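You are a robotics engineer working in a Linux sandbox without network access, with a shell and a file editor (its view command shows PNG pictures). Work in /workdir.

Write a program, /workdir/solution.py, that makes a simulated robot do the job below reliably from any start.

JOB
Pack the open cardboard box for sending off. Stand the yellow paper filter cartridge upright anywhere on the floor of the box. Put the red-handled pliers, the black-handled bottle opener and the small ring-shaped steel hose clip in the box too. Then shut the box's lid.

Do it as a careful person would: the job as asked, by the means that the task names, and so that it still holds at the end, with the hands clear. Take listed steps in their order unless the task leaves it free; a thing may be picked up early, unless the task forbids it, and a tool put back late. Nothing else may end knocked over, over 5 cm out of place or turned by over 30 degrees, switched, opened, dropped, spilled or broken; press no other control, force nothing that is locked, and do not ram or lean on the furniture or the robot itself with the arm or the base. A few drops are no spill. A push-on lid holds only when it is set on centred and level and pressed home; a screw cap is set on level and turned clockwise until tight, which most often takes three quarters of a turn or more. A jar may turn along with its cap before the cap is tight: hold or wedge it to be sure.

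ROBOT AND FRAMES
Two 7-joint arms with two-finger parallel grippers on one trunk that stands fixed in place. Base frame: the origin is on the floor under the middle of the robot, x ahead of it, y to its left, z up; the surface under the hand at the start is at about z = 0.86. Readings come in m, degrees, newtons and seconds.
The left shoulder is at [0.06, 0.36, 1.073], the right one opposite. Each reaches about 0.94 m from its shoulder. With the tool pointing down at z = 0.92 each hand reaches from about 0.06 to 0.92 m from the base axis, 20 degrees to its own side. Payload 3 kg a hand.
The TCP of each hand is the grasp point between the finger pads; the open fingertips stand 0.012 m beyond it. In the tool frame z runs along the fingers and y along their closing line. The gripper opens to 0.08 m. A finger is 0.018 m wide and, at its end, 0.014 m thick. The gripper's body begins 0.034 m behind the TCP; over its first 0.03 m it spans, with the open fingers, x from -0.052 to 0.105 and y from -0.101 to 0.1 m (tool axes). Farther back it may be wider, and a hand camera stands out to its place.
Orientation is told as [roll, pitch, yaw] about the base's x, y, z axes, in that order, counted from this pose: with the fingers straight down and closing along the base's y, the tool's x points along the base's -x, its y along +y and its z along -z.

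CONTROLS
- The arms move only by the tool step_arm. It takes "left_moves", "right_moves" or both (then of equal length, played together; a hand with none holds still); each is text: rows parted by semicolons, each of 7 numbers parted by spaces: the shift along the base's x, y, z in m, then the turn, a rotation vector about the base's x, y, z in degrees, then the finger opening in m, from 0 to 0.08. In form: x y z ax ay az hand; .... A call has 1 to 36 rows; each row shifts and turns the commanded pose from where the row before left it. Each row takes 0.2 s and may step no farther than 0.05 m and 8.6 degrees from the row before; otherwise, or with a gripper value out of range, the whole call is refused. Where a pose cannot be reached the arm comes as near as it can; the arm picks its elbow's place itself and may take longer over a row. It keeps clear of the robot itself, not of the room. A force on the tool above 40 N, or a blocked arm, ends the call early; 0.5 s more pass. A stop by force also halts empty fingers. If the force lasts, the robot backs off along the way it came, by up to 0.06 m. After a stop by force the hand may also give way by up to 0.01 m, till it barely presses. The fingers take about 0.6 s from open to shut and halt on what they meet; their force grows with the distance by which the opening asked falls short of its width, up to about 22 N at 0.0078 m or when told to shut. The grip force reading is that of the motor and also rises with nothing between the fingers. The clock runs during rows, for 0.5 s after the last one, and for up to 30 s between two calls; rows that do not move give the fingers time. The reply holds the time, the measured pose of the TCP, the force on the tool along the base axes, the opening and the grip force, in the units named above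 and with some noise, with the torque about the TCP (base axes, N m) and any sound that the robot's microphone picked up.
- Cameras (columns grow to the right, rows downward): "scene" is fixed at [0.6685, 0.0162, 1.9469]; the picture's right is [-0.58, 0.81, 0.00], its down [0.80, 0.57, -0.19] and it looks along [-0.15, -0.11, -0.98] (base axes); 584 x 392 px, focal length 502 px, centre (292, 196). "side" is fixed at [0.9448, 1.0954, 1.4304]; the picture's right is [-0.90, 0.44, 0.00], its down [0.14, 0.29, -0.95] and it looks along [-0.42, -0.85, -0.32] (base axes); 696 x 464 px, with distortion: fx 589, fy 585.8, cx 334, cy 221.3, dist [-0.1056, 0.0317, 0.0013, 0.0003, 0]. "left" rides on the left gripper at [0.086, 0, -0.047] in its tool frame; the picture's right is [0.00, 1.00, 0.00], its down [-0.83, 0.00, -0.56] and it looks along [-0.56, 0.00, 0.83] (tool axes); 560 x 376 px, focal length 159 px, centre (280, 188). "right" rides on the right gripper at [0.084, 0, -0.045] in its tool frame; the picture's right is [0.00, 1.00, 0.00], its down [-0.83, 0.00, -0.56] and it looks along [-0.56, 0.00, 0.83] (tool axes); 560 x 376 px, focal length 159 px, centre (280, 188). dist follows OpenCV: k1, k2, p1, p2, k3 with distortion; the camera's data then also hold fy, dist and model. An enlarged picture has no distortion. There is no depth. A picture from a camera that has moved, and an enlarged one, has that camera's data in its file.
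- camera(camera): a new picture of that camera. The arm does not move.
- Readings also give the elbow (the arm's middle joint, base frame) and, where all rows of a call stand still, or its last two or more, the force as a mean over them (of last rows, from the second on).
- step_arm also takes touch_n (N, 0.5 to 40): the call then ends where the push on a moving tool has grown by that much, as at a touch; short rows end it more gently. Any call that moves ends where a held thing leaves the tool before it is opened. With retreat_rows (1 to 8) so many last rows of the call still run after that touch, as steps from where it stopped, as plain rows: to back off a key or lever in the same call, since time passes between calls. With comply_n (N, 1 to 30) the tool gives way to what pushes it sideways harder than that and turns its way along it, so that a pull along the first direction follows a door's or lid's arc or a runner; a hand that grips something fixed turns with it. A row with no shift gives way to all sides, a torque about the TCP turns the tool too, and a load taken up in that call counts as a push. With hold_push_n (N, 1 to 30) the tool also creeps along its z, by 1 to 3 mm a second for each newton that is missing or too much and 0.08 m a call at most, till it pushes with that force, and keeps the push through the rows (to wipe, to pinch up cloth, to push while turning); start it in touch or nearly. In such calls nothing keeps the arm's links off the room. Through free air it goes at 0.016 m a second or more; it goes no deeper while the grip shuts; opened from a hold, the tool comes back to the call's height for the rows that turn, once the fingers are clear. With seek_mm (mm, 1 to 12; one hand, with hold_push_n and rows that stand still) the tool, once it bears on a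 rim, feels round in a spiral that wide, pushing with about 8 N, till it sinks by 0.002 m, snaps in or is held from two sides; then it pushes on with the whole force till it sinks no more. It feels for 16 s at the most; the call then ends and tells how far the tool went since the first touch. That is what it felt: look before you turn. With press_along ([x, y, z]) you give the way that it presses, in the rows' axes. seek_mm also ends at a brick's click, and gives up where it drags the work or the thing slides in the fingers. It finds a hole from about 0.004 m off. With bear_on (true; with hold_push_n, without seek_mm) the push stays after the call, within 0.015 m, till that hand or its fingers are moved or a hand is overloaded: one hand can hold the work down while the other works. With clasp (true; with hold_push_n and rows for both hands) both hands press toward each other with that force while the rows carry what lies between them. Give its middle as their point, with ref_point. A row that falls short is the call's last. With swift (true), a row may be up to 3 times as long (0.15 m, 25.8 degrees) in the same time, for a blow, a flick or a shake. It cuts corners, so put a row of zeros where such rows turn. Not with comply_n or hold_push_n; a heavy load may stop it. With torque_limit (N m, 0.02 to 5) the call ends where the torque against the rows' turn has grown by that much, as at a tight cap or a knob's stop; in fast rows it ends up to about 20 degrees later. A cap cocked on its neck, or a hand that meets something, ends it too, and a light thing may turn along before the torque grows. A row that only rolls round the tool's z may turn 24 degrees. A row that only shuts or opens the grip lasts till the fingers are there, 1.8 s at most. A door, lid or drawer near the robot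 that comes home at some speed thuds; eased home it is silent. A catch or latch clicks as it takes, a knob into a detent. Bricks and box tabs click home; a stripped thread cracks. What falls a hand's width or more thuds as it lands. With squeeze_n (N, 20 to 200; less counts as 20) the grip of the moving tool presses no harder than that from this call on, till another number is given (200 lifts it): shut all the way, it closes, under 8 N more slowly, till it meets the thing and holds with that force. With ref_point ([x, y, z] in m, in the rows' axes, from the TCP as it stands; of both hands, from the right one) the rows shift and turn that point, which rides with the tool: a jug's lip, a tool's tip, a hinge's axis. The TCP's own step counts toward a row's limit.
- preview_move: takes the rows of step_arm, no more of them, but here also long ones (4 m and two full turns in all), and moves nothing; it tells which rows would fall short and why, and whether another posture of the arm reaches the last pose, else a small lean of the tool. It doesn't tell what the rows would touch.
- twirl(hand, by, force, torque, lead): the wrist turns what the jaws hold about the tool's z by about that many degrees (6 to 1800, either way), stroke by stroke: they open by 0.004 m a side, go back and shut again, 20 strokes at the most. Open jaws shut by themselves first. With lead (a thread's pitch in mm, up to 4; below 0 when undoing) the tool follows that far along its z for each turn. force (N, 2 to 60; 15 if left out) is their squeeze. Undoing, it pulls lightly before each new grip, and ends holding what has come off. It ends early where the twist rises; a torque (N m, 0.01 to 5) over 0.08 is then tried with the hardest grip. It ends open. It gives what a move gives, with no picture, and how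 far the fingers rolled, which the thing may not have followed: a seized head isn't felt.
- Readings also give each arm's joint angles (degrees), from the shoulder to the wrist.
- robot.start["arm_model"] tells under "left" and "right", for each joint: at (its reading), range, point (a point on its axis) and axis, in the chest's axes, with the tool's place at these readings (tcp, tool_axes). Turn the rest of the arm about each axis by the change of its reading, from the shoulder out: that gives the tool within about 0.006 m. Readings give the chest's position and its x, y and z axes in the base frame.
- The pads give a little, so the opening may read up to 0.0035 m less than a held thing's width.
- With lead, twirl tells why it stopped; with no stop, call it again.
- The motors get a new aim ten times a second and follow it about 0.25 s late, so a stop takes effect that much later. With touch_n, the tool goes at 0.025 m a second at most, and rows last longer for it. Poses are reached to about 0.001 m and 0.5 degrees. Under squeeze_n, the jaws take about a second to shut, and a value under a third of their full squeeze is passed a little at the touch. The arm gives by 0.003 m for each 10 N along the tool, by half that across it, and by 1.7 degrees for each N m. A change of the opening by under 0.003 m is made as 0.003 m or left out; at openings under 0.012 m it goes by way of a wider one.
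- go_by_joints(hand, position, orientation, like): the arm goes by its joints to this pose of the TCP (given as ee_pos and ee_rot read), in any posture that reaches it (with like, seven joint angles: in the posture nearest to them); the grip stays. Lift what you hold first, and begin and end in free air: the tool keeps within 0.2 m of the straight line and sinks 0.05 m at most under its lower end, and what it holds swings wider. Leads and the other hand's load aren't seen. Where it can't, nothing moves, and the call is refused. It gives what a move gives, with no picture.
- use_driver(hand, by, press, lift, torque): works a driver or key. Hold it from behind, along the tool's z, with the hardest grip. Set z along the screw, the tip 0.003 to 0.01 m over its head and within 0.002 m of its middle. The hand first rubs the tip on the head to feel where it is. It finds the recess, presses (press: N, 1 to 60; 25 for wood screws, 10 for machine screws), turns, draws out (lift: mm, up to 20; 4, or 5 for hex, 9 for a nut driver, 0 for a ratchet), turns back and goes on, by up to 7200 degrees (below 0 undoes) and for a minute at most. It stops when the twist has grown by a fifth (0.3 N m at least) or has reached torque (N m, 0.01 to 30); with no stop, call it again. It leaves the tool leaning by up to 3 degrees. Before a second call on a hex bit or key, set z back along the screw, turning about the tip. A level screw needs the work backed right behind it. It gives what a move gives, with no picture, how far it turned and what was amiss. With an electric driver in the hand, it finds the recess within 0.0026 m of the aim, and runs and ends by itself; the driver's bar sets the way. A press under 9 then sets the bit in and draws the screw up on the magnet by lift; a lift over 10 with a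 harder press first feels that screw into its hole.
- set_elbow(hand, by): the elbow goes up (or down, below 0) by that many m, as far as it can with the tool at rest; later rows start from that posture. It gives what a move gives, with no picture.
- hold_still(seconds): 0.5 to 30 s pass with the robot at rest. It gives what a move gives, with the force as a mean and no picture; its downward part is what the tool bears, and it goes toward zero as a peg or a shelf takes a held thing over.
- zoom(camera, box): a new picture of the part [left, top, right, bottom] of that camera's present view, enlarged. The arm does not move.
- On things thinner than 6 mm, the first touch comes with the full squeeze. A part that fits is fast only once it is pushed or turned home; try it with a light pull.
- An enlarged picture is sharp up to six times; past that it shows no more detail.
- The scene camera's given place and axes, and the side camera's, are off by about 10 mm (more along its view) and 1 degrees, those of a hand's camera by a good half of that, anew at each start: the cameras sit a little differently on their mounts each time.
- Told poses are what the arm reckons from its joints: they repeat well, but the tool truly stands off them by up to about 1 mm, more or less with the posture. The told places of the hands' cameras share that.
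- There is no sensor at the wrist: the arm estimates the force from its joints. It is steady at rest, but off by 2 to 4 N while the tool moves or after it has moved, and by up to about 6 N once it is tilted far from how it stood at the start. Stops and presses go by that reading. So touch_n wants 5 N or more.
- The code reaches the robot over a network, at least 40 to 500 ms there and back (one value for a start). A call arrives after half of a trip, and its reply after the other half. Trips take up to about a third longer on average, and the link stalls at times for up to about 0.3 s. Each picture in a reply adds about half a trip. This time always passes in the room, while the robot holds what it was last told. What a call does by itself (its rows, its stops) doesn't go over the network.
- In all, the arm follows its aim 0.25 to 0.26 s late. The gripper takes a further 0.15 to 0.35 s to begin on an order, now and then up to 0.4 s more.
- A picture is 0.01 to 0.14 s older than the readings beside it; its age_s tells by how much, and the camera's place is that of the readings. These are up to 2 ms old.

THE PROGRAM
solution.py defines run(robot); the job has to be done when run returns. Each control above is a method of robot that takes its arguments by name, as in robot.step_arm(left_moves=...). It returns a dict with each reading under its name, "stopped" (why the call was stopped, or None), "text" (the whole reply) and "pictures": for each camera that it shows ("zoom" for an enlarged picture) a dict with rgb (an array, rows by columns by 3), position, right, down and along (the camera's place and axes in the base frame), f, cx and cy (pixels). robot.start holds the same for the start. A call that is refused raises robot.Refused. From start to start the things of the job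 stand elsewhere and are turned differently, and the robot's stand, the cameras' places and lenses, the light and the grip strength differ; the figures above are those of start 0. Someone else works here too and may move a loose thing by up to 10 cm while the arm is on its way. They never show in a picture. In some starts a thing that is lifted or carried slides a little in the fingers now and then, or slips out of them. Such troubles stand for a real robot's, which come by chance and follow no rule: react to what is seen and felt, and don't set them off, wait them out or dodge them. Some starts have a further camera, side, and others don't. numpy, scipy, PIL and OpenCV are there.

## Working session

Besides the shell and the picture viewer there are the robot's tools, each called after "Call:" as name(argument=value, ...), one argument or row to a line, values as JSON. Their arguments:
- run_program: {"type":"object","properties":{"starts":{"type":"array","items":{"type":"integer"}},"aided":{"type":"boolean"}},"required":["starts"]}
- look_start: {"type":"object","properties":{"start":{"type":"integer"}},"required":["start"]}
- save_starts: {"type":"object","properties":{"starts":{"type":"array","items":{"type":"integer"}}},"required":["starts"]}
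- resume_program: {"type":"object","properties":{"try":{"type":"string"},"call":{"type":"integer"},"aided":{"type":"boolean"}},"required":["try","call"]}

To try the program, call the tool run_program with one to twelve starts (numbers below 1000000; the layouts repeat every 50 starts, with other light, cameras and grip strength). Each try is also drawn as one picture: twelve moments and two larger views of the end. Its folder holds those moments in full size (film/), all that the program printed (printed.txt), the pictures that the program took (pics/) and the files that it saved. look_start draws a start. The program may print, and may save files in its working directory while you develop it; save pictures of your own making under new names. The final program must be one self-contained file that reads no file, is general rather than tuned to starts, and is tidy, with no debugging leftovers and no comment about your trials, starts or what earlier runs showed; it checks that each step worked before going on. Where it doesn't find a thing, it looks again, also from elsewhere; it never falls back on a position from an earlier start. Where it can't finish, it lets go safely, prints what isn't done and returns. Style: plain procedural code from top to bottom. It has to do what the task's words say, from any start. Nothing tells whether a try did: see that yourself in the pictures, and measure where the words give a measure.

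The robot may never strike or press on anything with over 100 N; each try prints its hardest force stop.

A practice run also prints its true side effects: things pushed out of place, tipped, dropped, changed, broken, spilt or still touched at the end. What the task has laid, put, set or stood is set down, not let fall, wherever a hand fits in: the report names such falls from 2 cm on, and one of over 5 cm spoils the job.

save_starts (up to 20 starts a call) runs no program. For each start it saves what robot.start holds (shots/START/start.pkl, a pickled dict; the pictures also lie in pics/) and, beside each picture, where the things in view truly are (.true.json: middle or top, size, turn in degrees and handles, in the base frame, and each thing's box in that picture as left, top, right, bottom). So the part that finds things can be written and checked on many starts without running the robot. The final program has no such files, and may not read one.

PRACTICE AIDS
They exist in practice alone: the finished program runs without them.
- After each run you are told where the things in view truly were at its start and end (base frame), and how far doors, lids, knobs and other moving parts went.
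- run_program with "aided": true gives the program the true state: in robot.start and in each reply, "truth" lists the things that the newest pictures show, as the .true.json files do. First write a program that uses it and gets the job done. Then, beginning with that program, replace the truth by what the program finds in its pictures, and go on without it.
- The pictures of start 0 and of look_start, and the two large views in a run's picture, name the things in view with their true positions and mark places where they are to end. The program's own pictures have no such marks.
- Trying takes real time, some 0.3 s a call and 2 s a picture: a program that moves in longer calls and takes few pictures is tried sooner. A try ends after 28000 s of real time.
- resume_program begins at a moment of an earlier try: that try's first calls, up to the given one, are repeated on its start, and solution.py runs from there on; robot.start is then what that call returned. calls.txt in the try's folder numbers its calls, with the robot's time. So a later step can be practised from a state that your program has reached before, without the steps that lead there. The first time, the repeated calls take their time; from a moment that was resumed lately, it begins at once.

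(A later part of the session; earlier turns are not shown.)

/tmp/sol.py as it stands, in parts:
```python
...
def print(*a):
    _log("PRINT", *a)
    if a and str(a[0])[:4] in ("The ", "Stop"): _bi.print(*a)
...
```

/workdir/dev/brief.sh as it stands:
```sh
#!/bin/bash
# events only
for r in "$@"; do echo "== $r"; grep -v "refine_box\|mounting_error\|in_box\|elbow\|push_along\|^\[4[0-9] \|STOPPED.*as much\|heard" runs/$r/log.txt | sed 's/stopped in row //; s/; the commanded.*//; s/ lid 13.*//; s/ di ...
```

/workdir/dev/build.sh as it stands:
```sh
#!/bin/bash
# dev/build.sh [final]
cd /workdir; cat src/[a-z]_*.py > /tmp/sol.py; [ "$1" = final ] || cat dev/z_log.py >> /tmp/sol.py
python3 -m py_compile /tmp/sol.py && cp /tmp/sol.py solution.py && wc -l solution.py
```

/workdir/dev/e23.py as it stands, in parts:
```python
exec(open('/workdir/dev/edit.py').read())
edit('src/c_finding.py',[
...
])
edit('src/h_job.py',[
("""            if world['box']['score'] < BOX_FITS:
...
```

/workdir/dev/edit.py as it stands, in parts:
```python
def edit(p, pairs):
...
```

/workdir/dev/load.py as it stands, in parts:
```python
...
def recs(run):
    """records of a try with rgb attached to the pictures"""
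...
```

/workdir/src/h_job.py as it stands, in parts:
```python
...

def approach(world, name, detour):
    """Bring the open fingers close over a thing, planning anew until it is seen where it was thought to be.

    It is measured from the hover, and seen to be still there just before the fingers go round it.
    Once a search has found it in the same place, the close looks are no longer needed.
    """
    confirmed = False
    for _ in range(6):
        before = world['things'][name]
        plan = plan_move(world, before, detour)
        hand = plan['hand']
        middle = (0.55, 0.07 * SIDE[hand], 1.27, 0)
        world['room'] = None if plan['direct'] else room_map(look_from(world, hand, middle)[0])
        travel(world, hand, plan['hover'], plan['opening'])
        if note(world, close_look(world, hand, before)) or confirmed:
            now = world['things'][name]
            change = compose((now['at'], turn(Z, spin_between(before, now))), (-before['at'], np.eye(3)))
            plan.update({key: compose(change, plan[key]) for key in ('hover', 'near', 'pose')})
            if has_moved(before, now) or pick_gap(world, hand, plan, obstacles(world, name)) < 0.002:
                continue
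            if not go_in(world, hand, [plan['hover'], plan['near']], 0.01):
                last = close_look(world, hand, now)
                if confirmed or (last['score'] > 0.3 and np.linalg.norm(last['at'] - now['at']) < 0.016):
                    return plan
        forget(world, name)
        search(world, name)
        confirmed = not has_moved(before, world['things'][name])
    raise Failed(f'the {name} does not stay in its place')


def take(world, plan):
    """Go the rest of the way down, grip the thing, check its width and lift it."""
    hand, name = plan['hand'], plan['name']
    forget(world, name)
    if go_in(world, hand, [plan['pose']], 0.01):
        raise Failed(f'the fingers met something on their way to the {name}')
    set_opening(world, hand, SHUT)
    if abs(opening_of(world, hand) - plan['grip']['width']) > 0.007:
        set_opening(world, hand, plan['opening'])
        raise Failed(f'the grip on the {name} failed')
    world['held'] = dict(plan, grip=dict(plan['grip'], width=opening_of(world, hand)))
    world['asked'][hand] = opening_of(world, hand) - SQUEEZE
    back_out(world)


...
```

Call:
run_program(
  starts=[47,66,69,73,91,103],
  aided=true,
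)

```text
start 47: the program ran to its end; ended at 1143 s after 553 calls; force stops 0; side effects: none; picture: runs/032_start47/film.png
truly, at the start (base frame, m): new filter element middle [0.703, 0.086, 0.885], turned -88.0 degrees; cardboard box top [0.662, -0.203, 0.862], turned 71.0 degrees; pliers middle [0.559, 0.44, 0.868], turned 101.0 degrees; bottle opener middle [0.558, 0.199, 0.872], turned -9.0 degrees; hose clip middle [0.609, 0.063, 0.866], turned 140.0 degrees; cardboard box lid middle [0.552, -0.166, 0.977], turned to 130.1 degrees (shut 0.0, open 170.0); cardboard box tuck flap middle [0.515, -0.155, 1.048], turned to 59.0 degrees (shut 0.0, open 100.0); cardboard box middle [0.662, -0.203, 0.891], turned 71.0 degrees; cardboard box front flap middle [0.731, -0.226, 0.89], turned to 0.0 degrees (shut 0.0, open 88.0)
truly, at the end (base frame, m): new filter element middle [0.625, -0.256, 0.887], turned 137.0 degrees; cardboard box top [0.662, -0.203, 0.862], turned 71.0 degrees; pliers middle [0.663, -0.205, 0.87], turned -79.0 degrees; bottle opener middle [0.721, -0.179, 0.873], turned -101.0 degrees; hose clip middle [0.549, 0.319, 0.884], turned -106.0 degrees; cardboard box lid middle [0.551, -0.166, 0.977], turned to 130.3 degrees (shut 0.0, open 170.0)
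truly, parts that move: cardboard box lid turns from 0 (shut) to 170 (open) degrees: 130.1 at the start, 130.1 to 130.3 on the way, 130.3 at the end; cardboard box tuck flap turns from 0 (shut) to 100 (open) degrees: 59 at the start, 59 to 59 on the way, 59 at the end; cardboard box front flap turns from 0 (shut) to 88 (open) degrees: 0 at the start, 0 to 0 on the way, 0 at the end; breaker bar head turns from 0 (shut) to 90 (open) degrees: -0 at the start, -0 to -0 on the way, -0 at the end; ratchet reversing dial turns from -25 (shut) to 25 (open) degrees: 25 at the start, 25 to 25 on the way, 25 at the end; ratchet drive square turns from 0 (shut) to 360 (open) degrees: -0 at the start, -0 to -0 on the way, -0 at the end; bit ratchet drive socket turns from 0 (shut) to 360 (open) degrees: 0 at the start, 0 to 0 on the way, 0 at the end
Stopped: the grip on the clip failed. Not packed: clip. The lid is not shut.

start 66: the program ran to its end; ended at 534 s after 298 calls; force stops 0; side effects: none; picture: runs/032_start66/film.png
truly, at the start (base frame, m): new filter element middle [0.5, 0.074, 0.885], turned -133.0 degrees; cardboard box top [0.594, -0.331, 0.862], turned -88.0 degrees; pliers middle [0.537, 0.408, 0.868], turned 154.0 degrees; bottle opener middle [0.612, 0.245, 0.872], turned 36.0 degrees; hose clip middle [0.668, -0.136, 0.866], turned -22.0 degrees; cardboard box lid middle [0.71, -0.327, 0.977], turned to 130.1 degrees (shut 0.0, open 170.0); cardboard box tuck flap middle [0.749, -0.324, 1.048], turned to 59.0 degrees (shut 0.0, open 100.0); cardboard box front flap middle [0.521, -0.334, 0.89], turned to 0.0 degrees (shut 0.0, open 88.0); cardboard box middle [0.594, -0.331, 0.891], turned -88.0 degrees; breaker bar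 middle [0.775, 0.096, 0.867], turned 89.0 degrees; long extension bar middle [0.785, 0.104, 0.866], turned -174.0 degrees; breaker bar head middle [0.776, 0.162, 0.866], turned to -0.0 degrees (shut 0.0, open 90.0); medium extension bar middle [0.795, 0.125, 0.866], turned 163.0 degrees; ratchet middle [0.804, 0.12, 0.871], turned -89.0 degrees; ratchet reversing dial middle [0.811, 0.074, 0.875], turned to 25.0 degrees (shut -25.0, open 25.0); short extension bar middle [0.793, 0.043, 0.867], turned 4.0 degrees
truly, at the end (base frame, m): new filter element middle [0.613, -0.27, 0.887], turned 145.0 degrees; cardboard box top [0.594, -0.331, 0.862], turned -88.0 degrees; pliers middle [0.591, -0.328, 0.87], turned 125.0 degrees; bottle opener middle [0.564, -0.367, 0.877], turned 114.0 degrees; hose clip middle [0.612, -0.36, 0.882], turned 62.0 degrees; cardboard box lid middle [0.596, -0.331, 0.924], turned to -0.0 degrees (shut 0.0, open 170.0); cardboard box tuck flap middle [0.53, -0.332, 0.905], turned to 100.0 degrees (shut 0.0, open 100.0); cardboard box front flap middle [0.521, -0.334, 0.89], turned to -0.0 degrees (shut 0.0, open 88.0)
truly, parts that move: cardboard box lid turns from 0 (shut) to 170 (open) degrees: 130.1 at the start, -0 to 130.2 on the way, -0 at the end; cardboard box tuck flap turns from 0 (shut) to 100 (open) degrees: 59 at the start, 59 to 100 on the way, 100 at the end; cardboard box front flap turns from 0 (shut) to 88 (open) degrees: 0 at the start, 0 to 0 on the way, -0 at the end; breaker bar head turns from 0 (shut) to 90 (open) degrees: -0 at the start, -0 to -0 on the way, -0 at the end; ratchet reversing dial turns from -25 (shut) to 25 (open) degrees: 25 at the start, 25 to 25 on the way, 25 at the end; ratchet drive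 square turns from 0 (shut) to 360 (open) degrees: -0 at the start, -0 to -0 on the way, -0 at the end; bit ratchet drive socket turns from 0 (shut) to 360 (open) degrees: 0 at the start, 0 to 0 on the way, 0 at the end
The box is packed and shut.

start 69: the program ran to its end; ended at 471 s after 265 calls; force stops 0; side effects: none; picture: runs/032_start69/film.png
truly, at the start (base frame, m): new filter element middle [0.495, 0.107, 0.885], turned -151.0 degrees; cardboard box top [0.493, -0.203, 0.862], turned 88.0 degrees; pliers middle [0.428, 0.427, 0.868], turned -57.0 degrees; bottle opener middle [0.602, 0.295, 0.872], turned 92.0 degrees; hose clip middle [0.608, 0.061, 0.866], turned -16.0 degrees; cardboard box lid middle [0.377, -0.199, 0.977], turned to 130.1 degrees (shut 0.0, open 170.0); cardboard box tuck flap middle [0.338, -0.199, 1.048], turned to 59.0 degrees (shut 0.0, open 100.0); cardboard box front flap middle [0.566, -0.206, 0.89], turned to 0.0 degrees (shut 0.0, open 88.0); cardboard box middle [0.493, -0.203, 0.891], turned 88.0 degrees; breaker bar middle [0.725, 0.146, 0.867], turned 89.0 degrees; long extension bar middle [0.735, 0.154, 0.866], turned -174.0 degrees; medium extension bar middle [0.745, 0.175, 0.866], turned 163.0 degrees; ratchet middle [0.754, 0.169, 0.871], turned -89.0 degrees; ratchet drive square middle [0.746, 0.123, 0.87], turned to -0.0 degrees (shut 0.0, open 360.0); socket tin middle [0.748, 0.15, 0.869], turned -90.0 degrees; short extension bar middle [0.743, 0.093, 0.867], turned 4.0 degrees
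truly, at the end (base frame, m): new filter element middle [0.467, -0.266, 0.887], turned 144.0 degrees; cardboard box top [0.493, -0.203, 0.862], turned 88.0 degrees; pliers middle [0.497, -0.21, 0.87], turned -61.0 degrees; bottle opener middle [0.52, -0.17, 0.884], turned -85.0 degrees; hose clip middle [0.483, -0.174, 0.882], turned 88.0 degrees; cardboard box lid middle [0.491, -0.203, 0.924], turned to -0.0 degrees (shut 0.0, open 170.0)
truly, parts that move: cardboard box lid turns from 0 (shut) to 170 (open) degrees: 130.1 at the start, -0 to 130.2 on the way, -0 at the end; cardboard box tuck flap turns from 0 (shut) to 100 (open) degrees: 59 at the start, 59 to 100 on the way, 100 at the end; cardboard box front flap turns from 0 (shut) to 88 (open) degrees: 0 at the start, 0 to 0 on the way, 0 at the end; ratchet drive square turns from 0 (shut) to 360 (open) degrees: -0 at the start, -0 to -0 on the way, -0 at the end; breaker bar head turns from 0 (shut) to 90 (open) degrees: -0 at the start, -0 to -0 on the way, -0 at the end; bit ratchet drive socket turns from 0 (shut) to 360 (open) degrees: 0 at the start, 0 to 0 on the way, 0 at the end
The box is packed and shut.

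start 73: the program ran to its end; ended at 481 s after 258 calls; force stops 0; side effects: none; picture: runs/032_start73/film.png
truly, at the start (base frame, m): new filter element middle [0.529, -0.086, 0.885], turned -36.0 degrees; cardboard box top [0.556, -0.255, 0.862], turned 161.0 degrees; pliers middle [0.55, 0.12, 0.868], turned -102.0 degrees; bottle opener middle [0.575, 0.357, 0.872], turned -12.0 degrees; hose clip middle [0.614, -0.083, 0.866], turned 74.0 degrees; cardboard box lid middle [0.518, -0.365, 0.977], turned to 130.1 degrees (shut 0.0, open 170.0); cardboard box tuck flap middle [0.506, -0.402, 1.048], turned to 59.0 degrees (shut 0.0, open 100.0); cardboard box middle [0.556, -0.255, 0.891], turned 161.0 degrees; cardboard box front flap middle [0.58, -0.186, 0.89], turned to 0.0 degrees (shut 0.0, open 88.0); breaker bar head middle [0.776, 0.112, 0.866], turned to -0.0 degrees (shut 0.0, open 90.0); breaker bar middle [0.775, 0.046, 0.867], turned 89.0 degrees; long extension bar middle [0.785, 0.054, 0.866], turned -174.0 degrees; medium extension bar middle [0.795, 0.075, 0.866], turned 163.0 degrees; ratchet middle [0.804, 0.07, 0.871], turned -89.0 degrees; 13 mm socket middle [0.82, 0.121, 0.873], turned -82.0 degrees; 12 mm socket middle [0.821, 0.103, 0.873], turned -65.0 degrees
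truly, at the end (base frame, m): new filter element middle [0.488, -0.256, 0.887], turned -62.0 degrees; cardboard box top [0.556, -0.255, 0.862], turned 161.0 degrees; pliers middle [0.566, -0.241, 0.87], turned 129.0 degrees; bottle opener middle [0.606, -0.241, 0.876], turned 140.0 degrees; hose clip middle [0.579, -0.282, 0.879], turned 18.0 degrees; cardboard box lid middle [0.556, -0.257, 0.924], turned to -0.0 degrees (shut 0.0, open 170.0)
truly, parts that move: cardboard box lid turns from 0 (shut) to 170 (open) degrees: 130.1 at the start, -0 to 130.4 on the way, -0 at the end; cardboard box tuck flap turns from 0 (shut) to 100 (open) degrees: 59 at the start, 59 to 100 on the way, 100 at the end; cardboard box front flap turns from 0 (shut) to 88 (open) degrees: 0 at the start, 0 to 0.1 on the way, 0.1 at the end; breaker bar head turns from 0 (shut) to 90 (open) degrees: -0 at the start, -0 to -0 on the way, -0 at the end; ratchet drive square turns from 0 (shut) to 360 (open) degrees: -0 at the start, -0 to -0 on the way, -0 at the end; ratchet reversing dial turns from -25 (shut) to 25 (open) degrees: 25 at the start, 25 to 25 on the way, 25 at the end; bit ratchet drive socket turns from 0 (shut) to 360 (open) degrees: 0 at the start, 0 to 0 on the way, 0 at the end; torque tester spindle turns from 0 (shut) to 12 (open) degrees: 0 at the start, 0 to 0 on the way, 0 at the end
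The box is packed and shut.

start 91: the program ran to its end; ended at 649 s after 371 calls; force stops 0; side effects: bottle opener was let fall 2 cm into its place; picture: runs/032_start91/film.png
truly, at the start (base frame, m): new filter element middle [0.481, 0.035, 0.885], turned 149.0 degrees; cardboard box top [0.632, -0.16, 0.862], turned 49.0 degrees; pliers middle [0.567, 0.299, 0.868], turned 90.0 degrees; bottle opener middle [0.658, 0.32, 0.872], turned -88.0 degrees; hose clip middle [0.64, 0.04, 0.866], turned 1.0 degrees; cardboard box lid middle [0.544, -0.084, 0.977], turned to 130.1 degrees (shut 0.0, open 170.0); cardboard box tuck flap middle [0.514, -0.06, 1.048], turned to 59.0 degrees (shut 0.0, open 100.0); cardboard box front flap middle [0.687, -0.208, 0.89], turned to 0.0 degrees (shut 0.0, open 88.0); cardboard box middle [0.632, -0.16, 0.891], turned 49.0 degrees
truly, at the end (base frame, m): new filter element middle [0.576, -0.195, 0.887], turned 46.0 degrees; cardboard box top [0.634, -0.161, 0.862], turned 49.0 degrees; pliers middle [0.638, -0.157, 0.874], turned -105.0 degrees; bottle opener middle [0.677, -0.148, 0.874], turned -116.0 degrees; hose clip middle [0.638, -0.129, 0.883], turned 178.0 degrees; cardboard box lid middle [0.633, -0.16, 0.924], turned to -0.0 degrees (shut 0.0, open 170.0)
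truly, parts that move: cardboard box lid turns from 0 (shut) to 170 (open) degrees: 130.1 at the start, -0 to 130.3 on the way, -0 at the end; cardboard box tuck flap turns from 0 (shut) to 100 (open) degrees: 59 at the start, 59 to 100 on the way, 100 at the end; cardboard box front flap turns from 0 (shut) to 88 (open) degrees: 0 at the start, 0 to 0 on the way, 0 at the end; ratchet drive square turns from 0 (shut) to 360 (open) degrees: -0 at the start, -0 to -0 on the way, -0 at the end; breaker bar head turns from 0 (shut) to 90 (open) degrees: -0 at the start, -0 to -0 on the way, -0 at the end; bit ratchet drive socket turns from 0 (shut) to 360 (open) degrees: 0 at the start, 0 to 0 on the way, 0 at the end
The box is packed and shut.

start 103: the program ran to its end; ended at 711 s after 367 calls; force stops 0; side effects: none; picture: runs/032_start103/film.png
truly, at the start (base frame, m): new filter element middle [0.526, 0.067, 0.885], turned -114.0 degrees; cardboard box top [0.527, -0.339, 0.862], turned 149.0 degrees; pliers middle [0.544, 0.389, 0.868], turned 75.0 degrees; bottle opener middle [0.628, 0.289, 0.872], turned -85.0 degrees; hose clip middle [0.619, 0.151, 0.866], turned 108.0 degrees; cardboard box lid middle [0.468, -0.439, 0.977], turned to 130.1 degrees (shut 0.0, open 170.0); cardboard box tuck flap middle [0.45, -0.473, 1.048], turned to 59.0 degrees (shut 0.0, open 100.0); cardboard box middle [0.527, -0.339, 0.891], turned 149.0 degrees; cardboard box front flap middle [0.564, -0.276, 0.89], turned to 0.0 degrees (shut 0.0, open 88.0); breaker bar middle [0.775, 0.096, 0.867], turned 89.0 degrees; breaker bar head middle [0.776, 0.162, 0.866], turned to -0.0 degrees (shut 0.0, open 90.0); long extension bar middle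 [0.785, 0.104, 0.866], turned -174.0 degrees; medium extension bar middle [0.795, 0.125, 0.866], turned 163.0 degrees; ratchet middle [0.804, 0.12, 0.871], turned -89.0 degrees; ratchet reversing dial middle [0.811, 0.074, 0.875], turned to 25.0 degrees (shut -25.0, open 25.0); socket tin middle [0.798, 0.1, 0.869], turned -90.0 degrees
truly, at the end (base frame, m): new filter element middle [0.461, -0.327, 0.887], turned -172.0 degrees; cardboard box top [0.527, -0.339, 0.862], turned 150.0 degrees; pliers middle [0.539, -0.329, 0.87], turned 118.0 degrees; bottle opener middle [0.577, -0.333, 0.876], turned 129.0 degrees; hose clip middle [0.544, -0.369, 0.882], turned 4.0 degrees; cardboard box lid middle [0.526, -0.341, 0.924], turned to -0.0 degrees (shut 0.0, open 170.0)
truly, parts that move: cardboard box lid turns from 0 (shut) to 170 (open) degrees: 130.1 at the start, -0 to 130.2 on the way, -0 at the end; cardboard box tuck flap turns from 0 (shut) to 100 (open) degrees: 59 at the start, 59 to 100 on the way, 100 at the end; cardboard box front flap turns from 0 (shut) to 88 (open) degrees: 0 at the start, 0 to 0 on the way, -0 at the end; breaker bar head turns from 0 (shut) to 90 (open) degrees: -0 at the start, -0 to -0 on the way, -0 at the end; ratchet reversing dial turns from -25 (shut) to 25 (open) degrees: 25 at the start, 25 to 25 on the way, 25 at the end; ratchet drive square turns from 0 (shut) to 360 (open) degrees: -0 at the start, -0 to -0 on the way, -0 at the end; bit ratchet drive socket turns from 0 (shut) to 360 (open) degrees: 0 at the start, 0 to 0 on the way, 0 at the end
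The box is packed and shut.
```

```bash
cd /workdir && for s in 66 69 73 91 103; do echo "== $s"; grep "BLOCKER\|PRINT\|approach" runs/032_start$s/log.txt | sed 's/ cost.*//; s/ direct//; s/approach //' | awk '{ $1=""; $2=""; printf "%s |", $0 } END {print ""}'; done; dev/brief.sh 032_start47 | grep -v "on_bench [fpo]\|close_look [fpo]" | cut -c1-130
```

```text
== 66
  filter right True |  pliers left False |  pliers right True |  opener left False |  opener right True |  clip right True |  PRINT The box is packed and shut. |
== 69
  filter right True |  pliers left False |  pliers right True |  opener left True |  clip left True |  PRINT The box is packed and shut. |
== 73
  filter right True |  pliers right True |  opener left False |  opener right True |  clip right True |  PRINT The box is packed and shut. |
== 91
  filter right True |  BLOCKER opener for pliers |  opener left False |  pliers left False |  pliers left False |  BLOCKER opener for pliers |  opener right True |  pliers right True |  clip left False |  clip right True |  PRINT The box is packed and shut. |
== 103
  filter right True |  pliers left False |  pliers right True |  PRINT the pliers slipped out of the fingers |  pliers right True |  PRINT the pliers slipped out of the fingers |  pliers right True |  opener left False |  opener right True |  PRINT the opener slipped out of the fingers |  opener right True |  clip right True |  PRINT The box is packed and shut. |
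== 032_start47
[59 133s] approach filter right True cost 0.5 lean 25 open 0.078
[64 142s] STOPPED 5 (right hand): the held thing left the tool
[64 142s]   held filter off [  7  -2 -67] yaw 0 tilt 0 op 0.0348 F 0.1 z 0.974
[64 142s] PRINT the filter slipped out of the fingers
[79 196s] approach filter right True cost 0.4 lean 25 open 0.078
[99 233s] release f[-62  18  25]/66/t0
[117 265s] approach pliers left False cost 4.0 lean 0 open 0.080
[134 293s] release f[-62  18  25]/66/t0
[134 293s] BLOCKER clip for pliers
[144 338s] close_look clip 0.74 err [ 0.9 11.8] 4 tilt 0
[157 374s] close_look clip 0.81 err [1.4 1.2] 12 tilt 0
[167 403s] close_look clip 0.81 err [0.9 1.2] -3 tilt 0
[170 411s] close_look clip 0.71 err [1.1 1.3] 10 tilt 0
[170 411s] approach clip right False cost 1.1 lean 31 open 0.079
[175 421s]   held clip off [1 5 0] yaw -0 tilt 1 op 0.0478 F 37.4 z 1.004
[177 428s]   held clip off [ 1  5 -1] yaw -0 tilt 0 op 0.0478 F 37.3 z 0.949
[179 430s]   held clip off [1 5 0] yaw -0 tilt 0 op 0.0478 F 38.1 z 0.948
[181 434s]   held clip off [1 5 0] yaw -0 tilt 0 op 0.0478 F 37.7 z 0.889
[183 436s]   held clip off [2 5 0] yaw -0 tilt 0 op 0.0478 F 37.7 z 0.878
[187 442s] release f[-62  18  25]/66/t0
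[193 454s] approach pliers right True cost 2.8 lean 0 open 0.080
[213 490s] release f[-62  18  25]/66/t0 p[ 2 -9  8]/-151/t1
[223 515s] approach opener right True cost 1.9 lean 0 open 0.055
[230 532s]   held opener off [-10  -1  -1] yaw -0 tilt 7 op 0.018 F 39.2 z 1.061
[232 535s]   held opener off [-9 -1  0] yaw 0 tilt 7 op 0.018 F 39.0 z 0.998
[232 535s] PRINT the opener slid in the fingers
[234 543s]   held opener off [-16   0  -1] yaw -0 tilt 1 op 0.0173 F 39.9 z 1.032
[236 546s]   held opener off [-16   0  -1] yaw -0 tilt 1 op 0.0173 F 38.6 z 0.945
[238 547s]   held opener off [-16   0   0] yaw 0 tilt 1 op 0.0173 F 39.0 z 0.945
[240 551s]   held opener off [-16  -1   0] yaw -0 tilt 1 op 0.0173 F 38.6 z 0.888
[242 553s]   held opener off [-15  -1   0] yaw -0 tilt 0 op 0.0173 F 38.8 z 0.876
[246 559s] release f[-62  18  25]/66/t0 p[ 2 -9  8]/-151/t1
[255 577s] approach opener right True cost 1.9 lean 0 open 0.055
[262 594s]   held opener off [-7  0  1] yaw 1 tilt 7 op 0.018 F 38.9 z 1.061
[264 597s]   held opener off [-11  -1   2] yaw 1 tilt 7 op 0.0175 F 39.3 z 0.998
[264 597s] PRINT the opener slid in the fingers
[266 605s]   held opener off [-17   0   2] yaw 0 tilt 3 op 0.0168 F 39.1 z 1.032
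[268 608s]   held opener off [-17   0   2] yaw 0 tilt 3 op 0.0168 F 39.2 z 0.945
[270 609s]   held opener off [-17  -1   1] yaw -0 tilt 3 op 0.0168 F 39.5 z 0.945
[272 613s]   held opener off [-17   0   2] yaw 0 tilt 3 op 0.0168 F 39.0 z 0.888
[274 615s]   held opener off [-17   0   2] yaw 0 tilt 2 op 0.0168 F 38.6 z 0.875
[278 621s] release f[-62  18  25]/66/t0 p[ 2 -9  8]/-151/t1
[287 638s] approach opener right True cost 1.8 lean 0 open 0.055
[307 673s] release f[-62  18  25]/66/t0 p[ 2 -9  8]/-150/t1 o[ 42 -48  11]/-172/t134
[313 713s] close_look clip 0.83 err [0.5 1.4] 3 tilt 0
[316 718s] close_look clip 0.82 err [0.2 1.5] 5 tilt 0
[316 718s] approach clip right True cost 0.7 lean 28 open 0.079
[323 735s] STOPPED 30 (right hand): the held thing left the tool
[323 735s]   held clip off [  25  141 -287] yaw 0 tilt 70 op 0.0307 F 0.1 z 1.090
[323 735s] PRINT the clip slipped out of the fingers
[329 748s] on_bench clip 0.00 err [ 163.1 -458.3] -175 tilt 92
[336 754s] fresh_steel [0.553 0.313 0.86 ] 0.62 true [0.548, 0.318, 0.884]
[339 763s] clip_from_above clip 0.84 err [-4.   1.8] -0 tilt 92 lying False yaw 165
[349 786s] close_look clip 0.84 err [-4.   1.8] -0 tilt 92
[352 791s] close_look clip 0.84 err [-4.   1.8] -0 tilt 92
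[352 791s] approach clip left False cost 3.3 lean 0 open 0.079
[356 800s] PRINT the grip on the clip failed
[362 807s] on_bench clip 0.28 err [  7.8 -11.4] -53 tilt 92
[369 812s] fresh_steel [0.553 0.315 0.86 ] 0.65 true [0.549, 0.319, 0.884]
[372 822s] clip_from_above clip 0.83 err [-4.9  0.9] -0 tilt 92 lying False yaw 165
[382 844s] close_look clip 0.83 err [-4.9  0.9] -0 tilt 92
[385 850s] close_look clip 0.83 err [-4.9  0.9] -0 tilt 92
[385 850s] approach clip left False cost 3.3 lean 0 open 0.079
[389 859s] PRINT the grip on the clip failed
[394 864s] on_bench clip 0.25 err [ 12.7 -12.6] -19 tilt 92
[401 869s] fresh_steel [0.552 0.313 0.86 ] 0.61 true [0.548, 0.318, 0.884]
[404 878s] clip_from_above clip 0.84 err [-3.7  1.7] -1 tilt 92 lying False yaw 164
[414 900s] close_look clip 0.84 err [-3.7  1.7] -1 tilt 92
[417 905s] close_look clip 0.84 err [-3.7  1.7] -1 tilt 92
[417 905s] approach clip left False cost 3.3 lean 0 open 0.079
[421 914s] PRINT the grip on the clip failed
[426 919s] on_bench clip 0.26 err [  9.1 -11.2] -48 tilt 92
[433 924s] fresh_steel [0.552 0.314 0.86 ] 0.63 true [0.548, 0.318, 0.884]
[436 933s] clip_from_above clip 0.85 err [-3.8  1.6] -1 tilt 92 lying False yaw 164
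[446 955s] close_look clip 0.85 err [-3.8  1.6] -1 tilt 92
[449 960s] close_look clip 0.85 err [-3.8  1.6] -1 tilt 92
[449 960s] approach clip left False cost 3.3 lean 0 open 0.079
[453 969s] PRINT the grip on the clip failed
[458 974s] on_bench clip 0.27 err [  8.  -10.8] -49 tilt 92
[465 979s] fresh_steel [0.553 0.314 0.86 ] 0.64 true [0.549, 0.318, 0.884]
[468 988s] clip_from_above clip 0.84 err [-4.7  2.2] -1 tilt 92 lying False yaw 164
[478 1011s] close_look clip 0.84 err [-4.7  2.2] -1 tilt 92
[481 1016s] close_look clip 0.84 err [-4.7  2.2] -1 tilt 92
[481 1016s] approach clip left False cost 3.3 lean 0 open 0.079
[485 1025s] PRINT the grip on the clip failed
[490 1030s] on_bench clip 0.26 err [  7.7 -10.7] -53 tilt 92
[497 1035s] fresh_steel [0.552 0.315 0.86 ] 0.63 true [0.549, 0.319, 0.884]
[500 1044s] clip_from_above clip 0.85 err [-4.5  1.6] -0 tilt 92 lying False yaw 164
[510 1066s] close_look clip 0.85 err [-4.5  1.6] -0 tilt 92
[513 1071s] close_look clip 0.85 err [-4.5  1.6] -0 tilt 92
[513 1071s] approach clip left False cost 3.3 lean 0 open 0.079
[517 1080s] PRINT the grip on the clip failed
[522 1085s] on_bench clip 0.27 err [  8.2 -10.3] -52 tilt 92
[529 1090s] fresh_steel [0.553 0.315 0.86 ] 0.63 true [0.549, 0.319, 0.884]
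[532 1100s] clip_from_above clip 0.85 err [-4.6  2. ] -0 tilt 92 lying False yaw 164
[542 1123s] close_look clip 0.85 err [-4.6  2. ] -0 tilt 92
[545 1128s] close_look clip 0.85 err [-4.6  2. ] -0 tilt 92
[545 1128s] approach clip left False cost 3.3 lean 0 open 0.079
[549 1137s] PRINT the grip on the clip failed
[549 1137s] PRINT Stopped: the grip on the clip failed. Not packed: clip. The lid is not shut.
[553 1143s] END f[-62  18  25]/66/t0 p[ 2 -9  8]/-150/t1 o[ 42 -48  11]/-172/t134
```

```bash
cd /workdir && python3 - <<'E'
exec(open('/workdir/dev/load.py').read())
D=pickle.load(open('runs/032_start47/rec.pkl','rb'))
for c,r in D['track']:
    if 349<=c<=358 or 385<=c<=390:
        t=[x for x in r.get('truth',[]) if x['name']=='hose clip']
        print(c,r['left_ee_pos'],r['left_ee_rot'],r['left_opening'],r['left_grasp_force'],t and {k:v for k,v in t[0].items() if k in('centre','yaw','tilt','size','axes')})
R=recs('032_start47')
for r in R['rec']:
    if r['fn']=='look' and r['call'] in (339,349,352,362): print(r['call'],R['fill'](r['out'])['file'])
E
grep -n "clip on edge" -B3 -A6 src/c_finding.py | head -70
```

```text
351 [0.549, 0.3176, 0.9099] [-0.1, -0.1, -15.6] 0.0799 0.1 {'centre': [0.548, 0.318, 0.884], 'size': [0.042, 0.049, 0.012], 'yaw': -105.0, 'tilt': 92}
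354 [0.5489, 0.3182, 0.8748] [0.3, 0.2, -15.1] 0.0799 0.0 {'centre': [0.548, 0.318, 0.884], 'size': [0.042, 0.049, 0.012], 'yaw': -105.0, 'tilt': 92}
355 [0.5489, 0.3183, 0.8746] [0.3, 0.2, -15.1] 0.0365 39.1 {'centre': [0.549, 0.318, 0.884], 'size': [0.042, 0.049, 0.012], 'yaw': -105.0, 'tilt': 92}
356 [0.5489, 0.3183, 0.8746] [0.3, 0.2, -15.1] 0.0787 0.1 {'centre': [0.549, 0.319, 0.884], 'size': [0.042, 0.049, 0.012], 'yaw': -105.0, 'tilt': 92}
358 [0.5491, 0.317, 0.9468] [-0.2, 0.1, -15.6] 0.0787 0.1 {'centre': [0.549, 0.319, 0.884], 'size': [0.042, 0.049, 0.012], 'yaw': -105.0, 'tilt': 92}
387 [0.5493, 0.3177, 0.8747] [0.1, 0.1, -15.6] 0.0787 0.0 {'centre': [0.549, 0.319, 0.884], 'size': [0.042, 0.049, 0.012], 'yaw': -105.0, 'tilt': 92}
388 [0.5492, 0.3178, 0.8745] [0.1, 0.1, -15.1] 0.0362 39.0 {'centre': [0.548, 0.318, 0.884], 'size': [0.042, 0.049, 0.012], 'yaw': -105.0, 'tilt': 92}
389 [0.5492, 0.3178, 0.8745] [0.1, 0.1, -15.1] 0.0794 0.0 {'centre': [0.548, 0.318, 0.884], 'size': [0.042, 0.049, 0.012], 'yaw': -105.0, 'tilt': 92}
339 /workdir/runs/032_start47/pics/379_zoom.png
349 /workdir/runs/032_start47/pics/389_zoom.png
352 /workdir/runs/032_start47/pics/393_zoom.png
362 /workdir/runs/032_start47/pics/403_zoom.png
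91-            'clip': CLIP_BAND + CLIP_SCREW_ROOM}
92-FILTER_TOP = [[(*0.0155 * heading(a)[:2], 0.0055) for a in range(0, 181, 15)]]
93-FILTER_BORE = [[(-0.0001, 0, 0.0055), (0.0001, 0, 0.0055)]]
94:FLAT_HEIGHT = {'filter': FILTER_HEIGHT, 'pliers': 0.011, 'opener': 0.0095, 'clip': 0.011, 'clip on edge': 0.034}
95-CELL = 0.0008
96-
97-
98-def flat_cues(name, in_box, spread):
99-    """What tells a flat thing from its ground: a list of (feature, stencil, share)."""
100-    if name == 'filter' and in_box:
--
109-                (not_cardboard, stencil(OPENER_HEAD, 0.002, 0.004, OPENER_HANDLE), 0.25)]
110-    if name == 'opener':
111-        return [(lambda rgb: gleam(rgb, 19, 0.7), stencil(OPENER_HEAD, 0.002, 0.004, OPENER_HANDLE), 1.0)]
112:    if name == 'clip on edge':
113-        return [(steel_on_bench, stencil(CLIP_ON_EDGE, 0.003, 0.004), 1.0)]
114-    return [(lambda rgb: gleam(rgb, 5, 0.3), stencil(CLIP_BAND, 0.001, 0.002, CLIP_SCREW_ROOM), 0.8),
115-            (lambda rgb: gleam(rgb, 19, 0.7), stencil(CLIP_SCREW, 0.002, 0.003, CLIP_BAND + CLIP_SCREW_ROOM), 0.2)]
116-
117-
118-def feature_map(pics, feature, area, z):
```

View /workdir/runs/032_start47/pics/403_zoom.png

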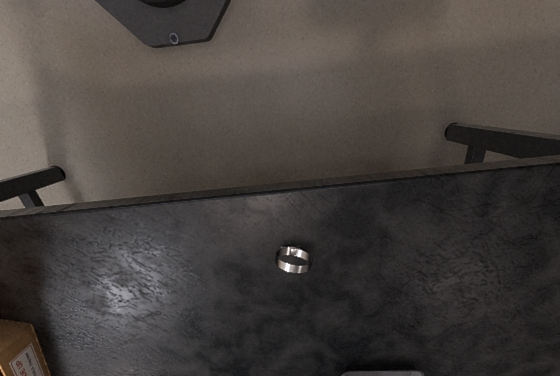

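```bash
cd /workdir && sed -n 75,135p src/c_finding.py; grep -l "lying False" runs/*/log.txt; grep -h "held clip" runs/0{24,25,27}*/log.txt | head -5; python3 - <<'E'
import pickle,glob
for f in sorted(glob.glob('/workdir/runs/0[23]*/rec.pkl')):
    D=pickle.load(open(f,'rb'))
    o=[round(r['held']['grip']['width']*1e3,1) for r in D['rec'] if r['held'] and r['held']['name']=='clip']
    if o: print(sorted(set(o)),end=' ')
E
```

```text
PLIERS_HANDLES = [[(-0.08, 0.0208, 0.0065), (-0.05, 0.0213, 0.007), (-0.03, 0.0205, 0.007),
                   (-0.01, 0.0175, 0.0075), (0.009, 0.0148, 0.008)]]
PLIERS_PIVOT = np.array([0.048, 0, 0])
PLIERS_HEAD = [[(0.016, 0.0135, 0.005), (0.037, 0.006, 0.005)],
               [(0.045, 0, 0.012), (0.07, 0, 0.012), (0.084, 0, 0.006)]]
OPENER_HANDLE = [[(-0.062, 0, 0.009), (-0.045, 0, 0.0115), (0.013, 0, 0.0075)]]
OPENER_HEAD = [[(0.023, 0, 0.004), (0.036, 0, 0.004)],
               [(0.03, 0.006, 0.002), (0.038, 0.0165, 0.002), (0.043, 0.0178, 0.002), (0.058, 0.0178, 0.002),
                (0.063, 0.0155, 0.002), (0.0655, 0.01, 0.002), (0.0655, 0, 0.002)]]
CLIP_BAND = [[(*CLIP_RADIUS * heading(a)[:2], 0.0005) for a in range(0, 181, 10)]]
CLIP_SCREW = [[(0.0255, 0, 0.003), (0.0255, 0.005, 0.003)]]
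CLIP_SCREW_ROOM = [[(0.025, 0, 0.0045), (0.025, 0.012, 0.0045)]]
CLIP_ON_EDGE = [[(0, 0, 0.005), (0, 0.011, 0.005)]]
OUTLINES = {'filter': [[(-0.0001, 0, FILTER_RADIUS), (0.0001, 0, FILTER_RADIUS)]],
            'pliers': PLIERS_HANDLES + PLIERS_HEAD,
            'opener': OPENER_HANDLE + OPENER_HEAD,
            'clip': CLIP_BAND + CLIP_SCREW_ROOM}
FILTER_TOP = [[(*0.0155 * heading(a)[:2], 0.0055) for a in range(0, 181, 15)]]
FILTER_BORE = [[(-0.0001, 0, 0.0055), (0.0001, 0, 0.0055)]]
FLAT_HEIGHT = {'filter': FILTER_HEIGHT, 'pliers': 0.011, 'opener': 0.0095, 'clip': 0.011, 'clip on edge': 0.034}
CELL = 0.0008


def flat_cues(name, in_box, spread):
    """What tells a flat thing from its ground: a list of (feature, stencil, share)."""
    if name == 'filter' and in_box:
        return [(not_cardboard, stencil(FILTER_TOP, 0.002, 0.004, OUTLINES['filter']), 1.0)]
    if name == 'filter':
        return [(hollow, stencil(FILTER_BORE, 0.003, 0.009), 1.0)]
    if name == 'pliers':
        handles = placed((PLIERS_PIVOT, turn(Z, -spread)), PLIERS_HANDLES - PLIERS_PIVOT)
        return [(redness, stencil(handles, 0.001, 0.005), 1.0)]
    if name == 'opener' and in_box:
        return [(not_cardboard, stencil(OPENER_HANDLE, 0.002, 0.004, OPENER_HEAD), 0.75),
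                (not_cardboard, stencil(OPENER_HEAD, 0.002, 0.004, OPENER_HANDLE), 0.25)]
    if name == 'opener':
        return [(lambda rgb: gleam(rgb, 19, 0.7), stencil(OPENER_HEAD, 0.002, 0.004, OPENER_HANDLE), 1.0)]
    if name == 'clip on edge':
        return [(steel_on_bench, stencil(CLIP_ON_EDGE, 0.003, 0.004), 1.0)]
    return [(lambda rgb: gleam(rgb, 5, 0.3), stencil(CLIP_BAND, 0.001, 0.002, CLIP_SCREW_ROOM), 0.8),
            (lambda rgb: gleam(rgb, 19, 0.7), stencil(CLIP_SCREW, 0.002, 0.003, CLIP_BAND + CLIP_SCREW_ROOM), 0.2)]


def feature_map(pics, feature, area, z):
    """A feature of pictures taken from one place, joined into one view from above."""
    joined = 0
    for pic in pics:
        rgb, valid = plan_view(pic, pic['rgb'].astype(np.float32), area, z, CELL)
        joined = np.maximum(joined, feature(rgb) * cv2.erode(valid.astype(np.uint8), disc(2)))
    return joined.astype(np.float32)


def turned(points, degrees):
    return points @ turn(Z, degrees)[:2, :2].T


def find_flat(name, pics, area, ground, spread=0, free=True):
    """The best match for a thing lying flat on the ground level within the free cells of the area.

    The spread is the angle by which each handle of the pliers stands open.
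    """
runs/016_start7/log.txt
runs/017_start22/log.txt
runs/032_start47/log.txt
[305 456s]   held clip off [-4  5  2] yaw -0 tilt 3 op 0.0481 F 37.9 z 0.944
[307 461s]   held clip off [-5  5 -4] yaw -0 tilt 3 op 0.0478 F 36.8 z 1.001
[310 463s]   held clip off [-5  5 -3] yaw -0 tilt 3 op 0.0478 F 37.0 z 0.971
[312 466s]   held clip off [-5  4 -3] yaw -0 tilt 3 op 0.0478 F 36.9 z 0.912
[314 468s]   held clip off [-6  4 -3] yaw -0 tilt 3 op 0.0478 F 36.8 z 0.901
[39.5] [40.6] [40.3] [39.0] [39.6] [39.2] [40.5] [40.6] [39.6] [39.6] [40.9] [40.7] [39.7] [39.4] [48.1] [40.9] [40.8] [39.8] [40.0] [40.7] [48.1] [39.4] [40.0] [39.9] [39.4] [41.0] [40.3] [39.9] [38.8] [48.2] [40.5] [39.9] [39.2] [39.8] [41.0] [49.6] [40.5] [39.9] [40.7] [40.7] [40.1] [41.3] [50.0] [39.8] [49.9] [40.3] [40.3] [39.3] [40.8] [41.0] [40.2] [39.5] [40.3] [39.2] [40.0] [40.2] [39.1] [40.9] 
```

```bash
cd /workdir && python3 - <<'E'
import pickle,glob,collections,numpy as np
W=collections.defaultdict(set)
for f in sorted(glob.glob('/workdir/runs/0[23]*/rec.pkl')):
    D=pickle.load(open(f,'rb'))
    for r in D['rec']:
        if r['held']: W[r['held']['name']].add(round(r['held']['grip']['width']*1e3,1))
for n,v in W.items(): print(n,min(v),np.percentile(sorted(v),[10,50,90]),max(v))
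E
grep -h "grip on" runs/0[23]*/log.txt runs/02[68]*/printed.txt | sed 's/.*the grip/the grip/' | sort | uniq -c; cat dev/z_resume.py
```

```text
filter 42.8 [42.92 43.4  44.06] 44.2
pliers 47.9 [47.99 48.35 48.85] 49.3
opener 18.7 [18.91 19.35 19.79] 19.9
clip 38.8 [39.16 40.2  48.76] 50.0
      7 the grip on the clip failed
      1 the grip on the clip failed. Not packed: clip. The lid is not shut.
      1 the grip on the opener failed


# ================= development overlay: resume with a stored world
def _resumed(robot):
    w = _pk.load(open('/workdir/dev/world.pkl', 'rb'))
    w.update(robot=robot, readings=robot.start); _L['world'] = w
    w['out'] = {'left'}; w['asked']['left'] = 0.036; w['side'] = -1
    w['last seen']['clip'] = w['things'].pop('clip')
    _log('last seen', w['last seen']['clip']['at'])
    return w
new_world = _resumed
def survey(world): pass
def choose_side(world): return -1
```

```bash
cd /workdir && cat dev/mkworld.py; sed -n 330,340p runs/032_start47/calls.txt; cat > /tmp/ed.py <<'E'
exec(open('/workdir/dev/edit.py').read())
edit('src/h_job.py',[
("""plan['grip']['width']) > 0.007:""","""plan['grip']['width']) > (0.012 if name == 'clip' else 0.007):""")])
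E
python3 /tmp/ed.py
```

```text
# dev/mkworld.py RUN START CALL : world state for a resumed try
exec(open('/workdir/dev/load.py').read())
run,start,call=sys.argv[1],int(sys.argv[2]),int(sys.argv[3])
D=recs(run)
class R: pass
r=R(); r.start=pickle.load(open(f'/workdir/shots/{start}/start.pkl','rb'))
w=new_world(r); w['mounting']=D['mounting']; w['gains']=D['gains']
looks=[x for x in D['rec'] if x['fn']=='look']
for h in SIDE:
    mine_=[x['out'] for x in looks if x['out']['hand']==h][:15]
    for k,st in enumerate(STATIONS):
        w['first views'][h,st]=[remount(D['fill'](p),w['mounting'][h]) for p in mine_[5*k:5*k+5]]
last=[x for x in D['rec'] if x['call']<=call][-1]
w['box']=last['box']; w['things']=last['things']
print(last['fn'],last['call'],w['box'],w['things'])
del w['robot'],w['readings']
pickle.dump(w,open('/workdir/dev/world.pkl','wb'))
330 750.4 s preview_move
331 753.7 s step_arm
332 754.2 s camera
333 754.8 s zoom
334 755.4 s zoom
335 756.0 s zoom
336 756.7 s zoom
337 760.7 s preview_move
338 763.2 s step_arm
339 763.6 s zoom
340 775.4 s preview_move
```

```bash
cd /workdir && python3 dev/mkworld.py 032_start47 47 323 | cut -c1-300 && sed -i "s/w\['out'\] = {'left'}; w\['asked'\]\['left'\] = 0.036/w['out'] = {'right'}; w['asked']['right'] = 0.031/" dev/z_resume.py && dev/build.sh && cat dev/z_resume.py >> solution.py && python3 -m py_compile solution.py
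```

```text
close_look 316 {'x': np.float64(0.6623983752191762), 'y': np.float64(-0.20318887544153816), 'yaw': np.float64(71.56562352264821), 'lid': np.float64(129.8930367068943), 'flap': np.float64(57.08247323679366), 'score': np.float64(0.9707631318136769)} {'filter': {'name': 'filter', 'at': array([ 0.6, -0.
1861 solution.py
```

Call:
resume_program(
  try="032_start47",
  call=329,
  aided=true,
)

```text
start 47: the program ran to its end; ended at 1119 s after 190 calls; force stops 0; side effects: hose clip was let fall 3 cm into its place; picture: runs/033_start47/film.png
truly, at the start (base frame, m): new filter element middle [0.703, 0.086, 0.885], turned -88.0 degrees; cardboard box top [0.662, -0.203, 0.862], turned 71.0 degrees; pliers middle [0.559, 0.44, 0.868], turned 101.0 degrees; bottle opener middle [0.558, 0.199, 0.872], turned -9.0 degrees; hose clip middle [0.609, 0.063, 0.866], turned 140.0 degrees; cardboard box lid middle [0.552, -0.166, 0.977], turned to 130.1 degrees (shut 0.0, open 170.0); cardboard box tuck flap middle [0.515, -0.155, 1.048], turned to 59.0 degrees (shut 0.0, open 100.0); cardboard box middle [0.662, -0.203, 0.891], turned 71.0 degrees; cardboard box front flap middle [0.731, -0.226, 0.89], turned to 0.0 degrees (shut 0.0, open 88.0)
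truly, at the end (base frame, m): new filter element middle [0.626, -0.256, 0.887], turned 137.0 degrees; cardboard box top [0.662, -0.203, 0.862], turned 71.0 degrees; pliers middle [0.663, -0.204, 0.87], turned -80.0 degrees; bottle opener middle [0.722, -0.18, 0.873], turned -102.0 degrees; hose clip middle [0.652, -0.171, 0.878], turned -97.0 degrees; cardboard box lid middle [0.66, -0.203, 0.924], turned to 0.0 degrees (shut 0.0, open 170.0)
truly, parts that move: cardboard box lid turns from 0 (shut) to 170 (open) degrees: 130.1 at the start, -0 to 130.3 on the way, 0 at the end; cardboard box tuck flap turns from 0 (shut) to 100 (open) degrees: 59 at the start, 59 to 100 on the way, 100 at the end; cardboard box front flap turns from 0 (shut) to 88 (open) degrees: 0 at the start, 0 to 0 on the way, 0 at the end; breaker bar head turns from 0 (shut) to 90 (open) degrees: -0 at the start, -0 to -0 on the way, -0 at the end; ratchet reversing dial turns from -25 (shut) to 25 (open) degrees: 25 at the start, 25 to 25 on the way, 25 at the end; bit ratchet drive socket turns from 0 (shut) to 360 (open) degrees: 0 at the start, 0 to 0 on the way, 0 at the end; ratchet drive square turns from 0 (shut) to 360 (open) degrees: -0 at the start, -0 to -0 on the way, -0 at the end
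The box is packed and shut.
```

```bash
cd /workdir && dev/build.sh final && md5sum solution.py && awk 'length>120' solution.py | wc -l && cp -r src dev/src_034 && cp solution.py dev/solution_034.py && diff dev/solution_028.py solution.py
```

```text
1757 solution.py
7ee97f755a087c8dae8756ec84ee26cc  solution.py
0
1037d1036
<         world['unreached'].clear()
1535c1534
<     if abs(opening_of(world, hand) - plan['grip']['width']) > 0.007:
---
>     if abs(opening_of(world, hand) - plan['grip']['width']) > (0.012 if name == 'clip' else 0.007):
1598a1598,1611
> def first_to_move(world, name):
>     """The thing itself or, if it is hemmed in, the easiest of the fewest things that have to make room for it."""
>     loose = [other for other in unpacked(world) if other != name]
>     for count in range(len(loose) + 1):
>         for away in itertools.combinations(loose, count):
>             rest = {other: thing for other, thing in world['things'].items() if other not in away}
>             if move_cost(dict(world, things=rest), name) < BARRED:
>                 cost, first = min([(move_cost(world, other), other) for other in away], default=(0, name))
>                 if cost < BARRED:
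>                     return first
>     world['unreached'].clear()
>     return name
> 
> 
1600c1613
<     """The first thing that is not packed; before the pliers, the filter if it stands in their way and can be moved."""
---
>     """The first thing that is not packed, unless another is in its way on the bench, or the filter in the box."""
1608c1621
<     return name
---
>     return first_to_move(world, name)
1612c1625
<     """Put the things in the box one by one, going over what went wrong."""
---
>     """Put the things in the box one by one, going over what went wrong. A thing out of turn is first set aside."""
1627c1640,1641
<             take(world, approach(world, name, detours[name]))
---
>             aside = name in unpacked(world)[1:] and detours[name] == DETOUR
>             take(world, approach(world, name, -1 if aside else detours[name]))
```

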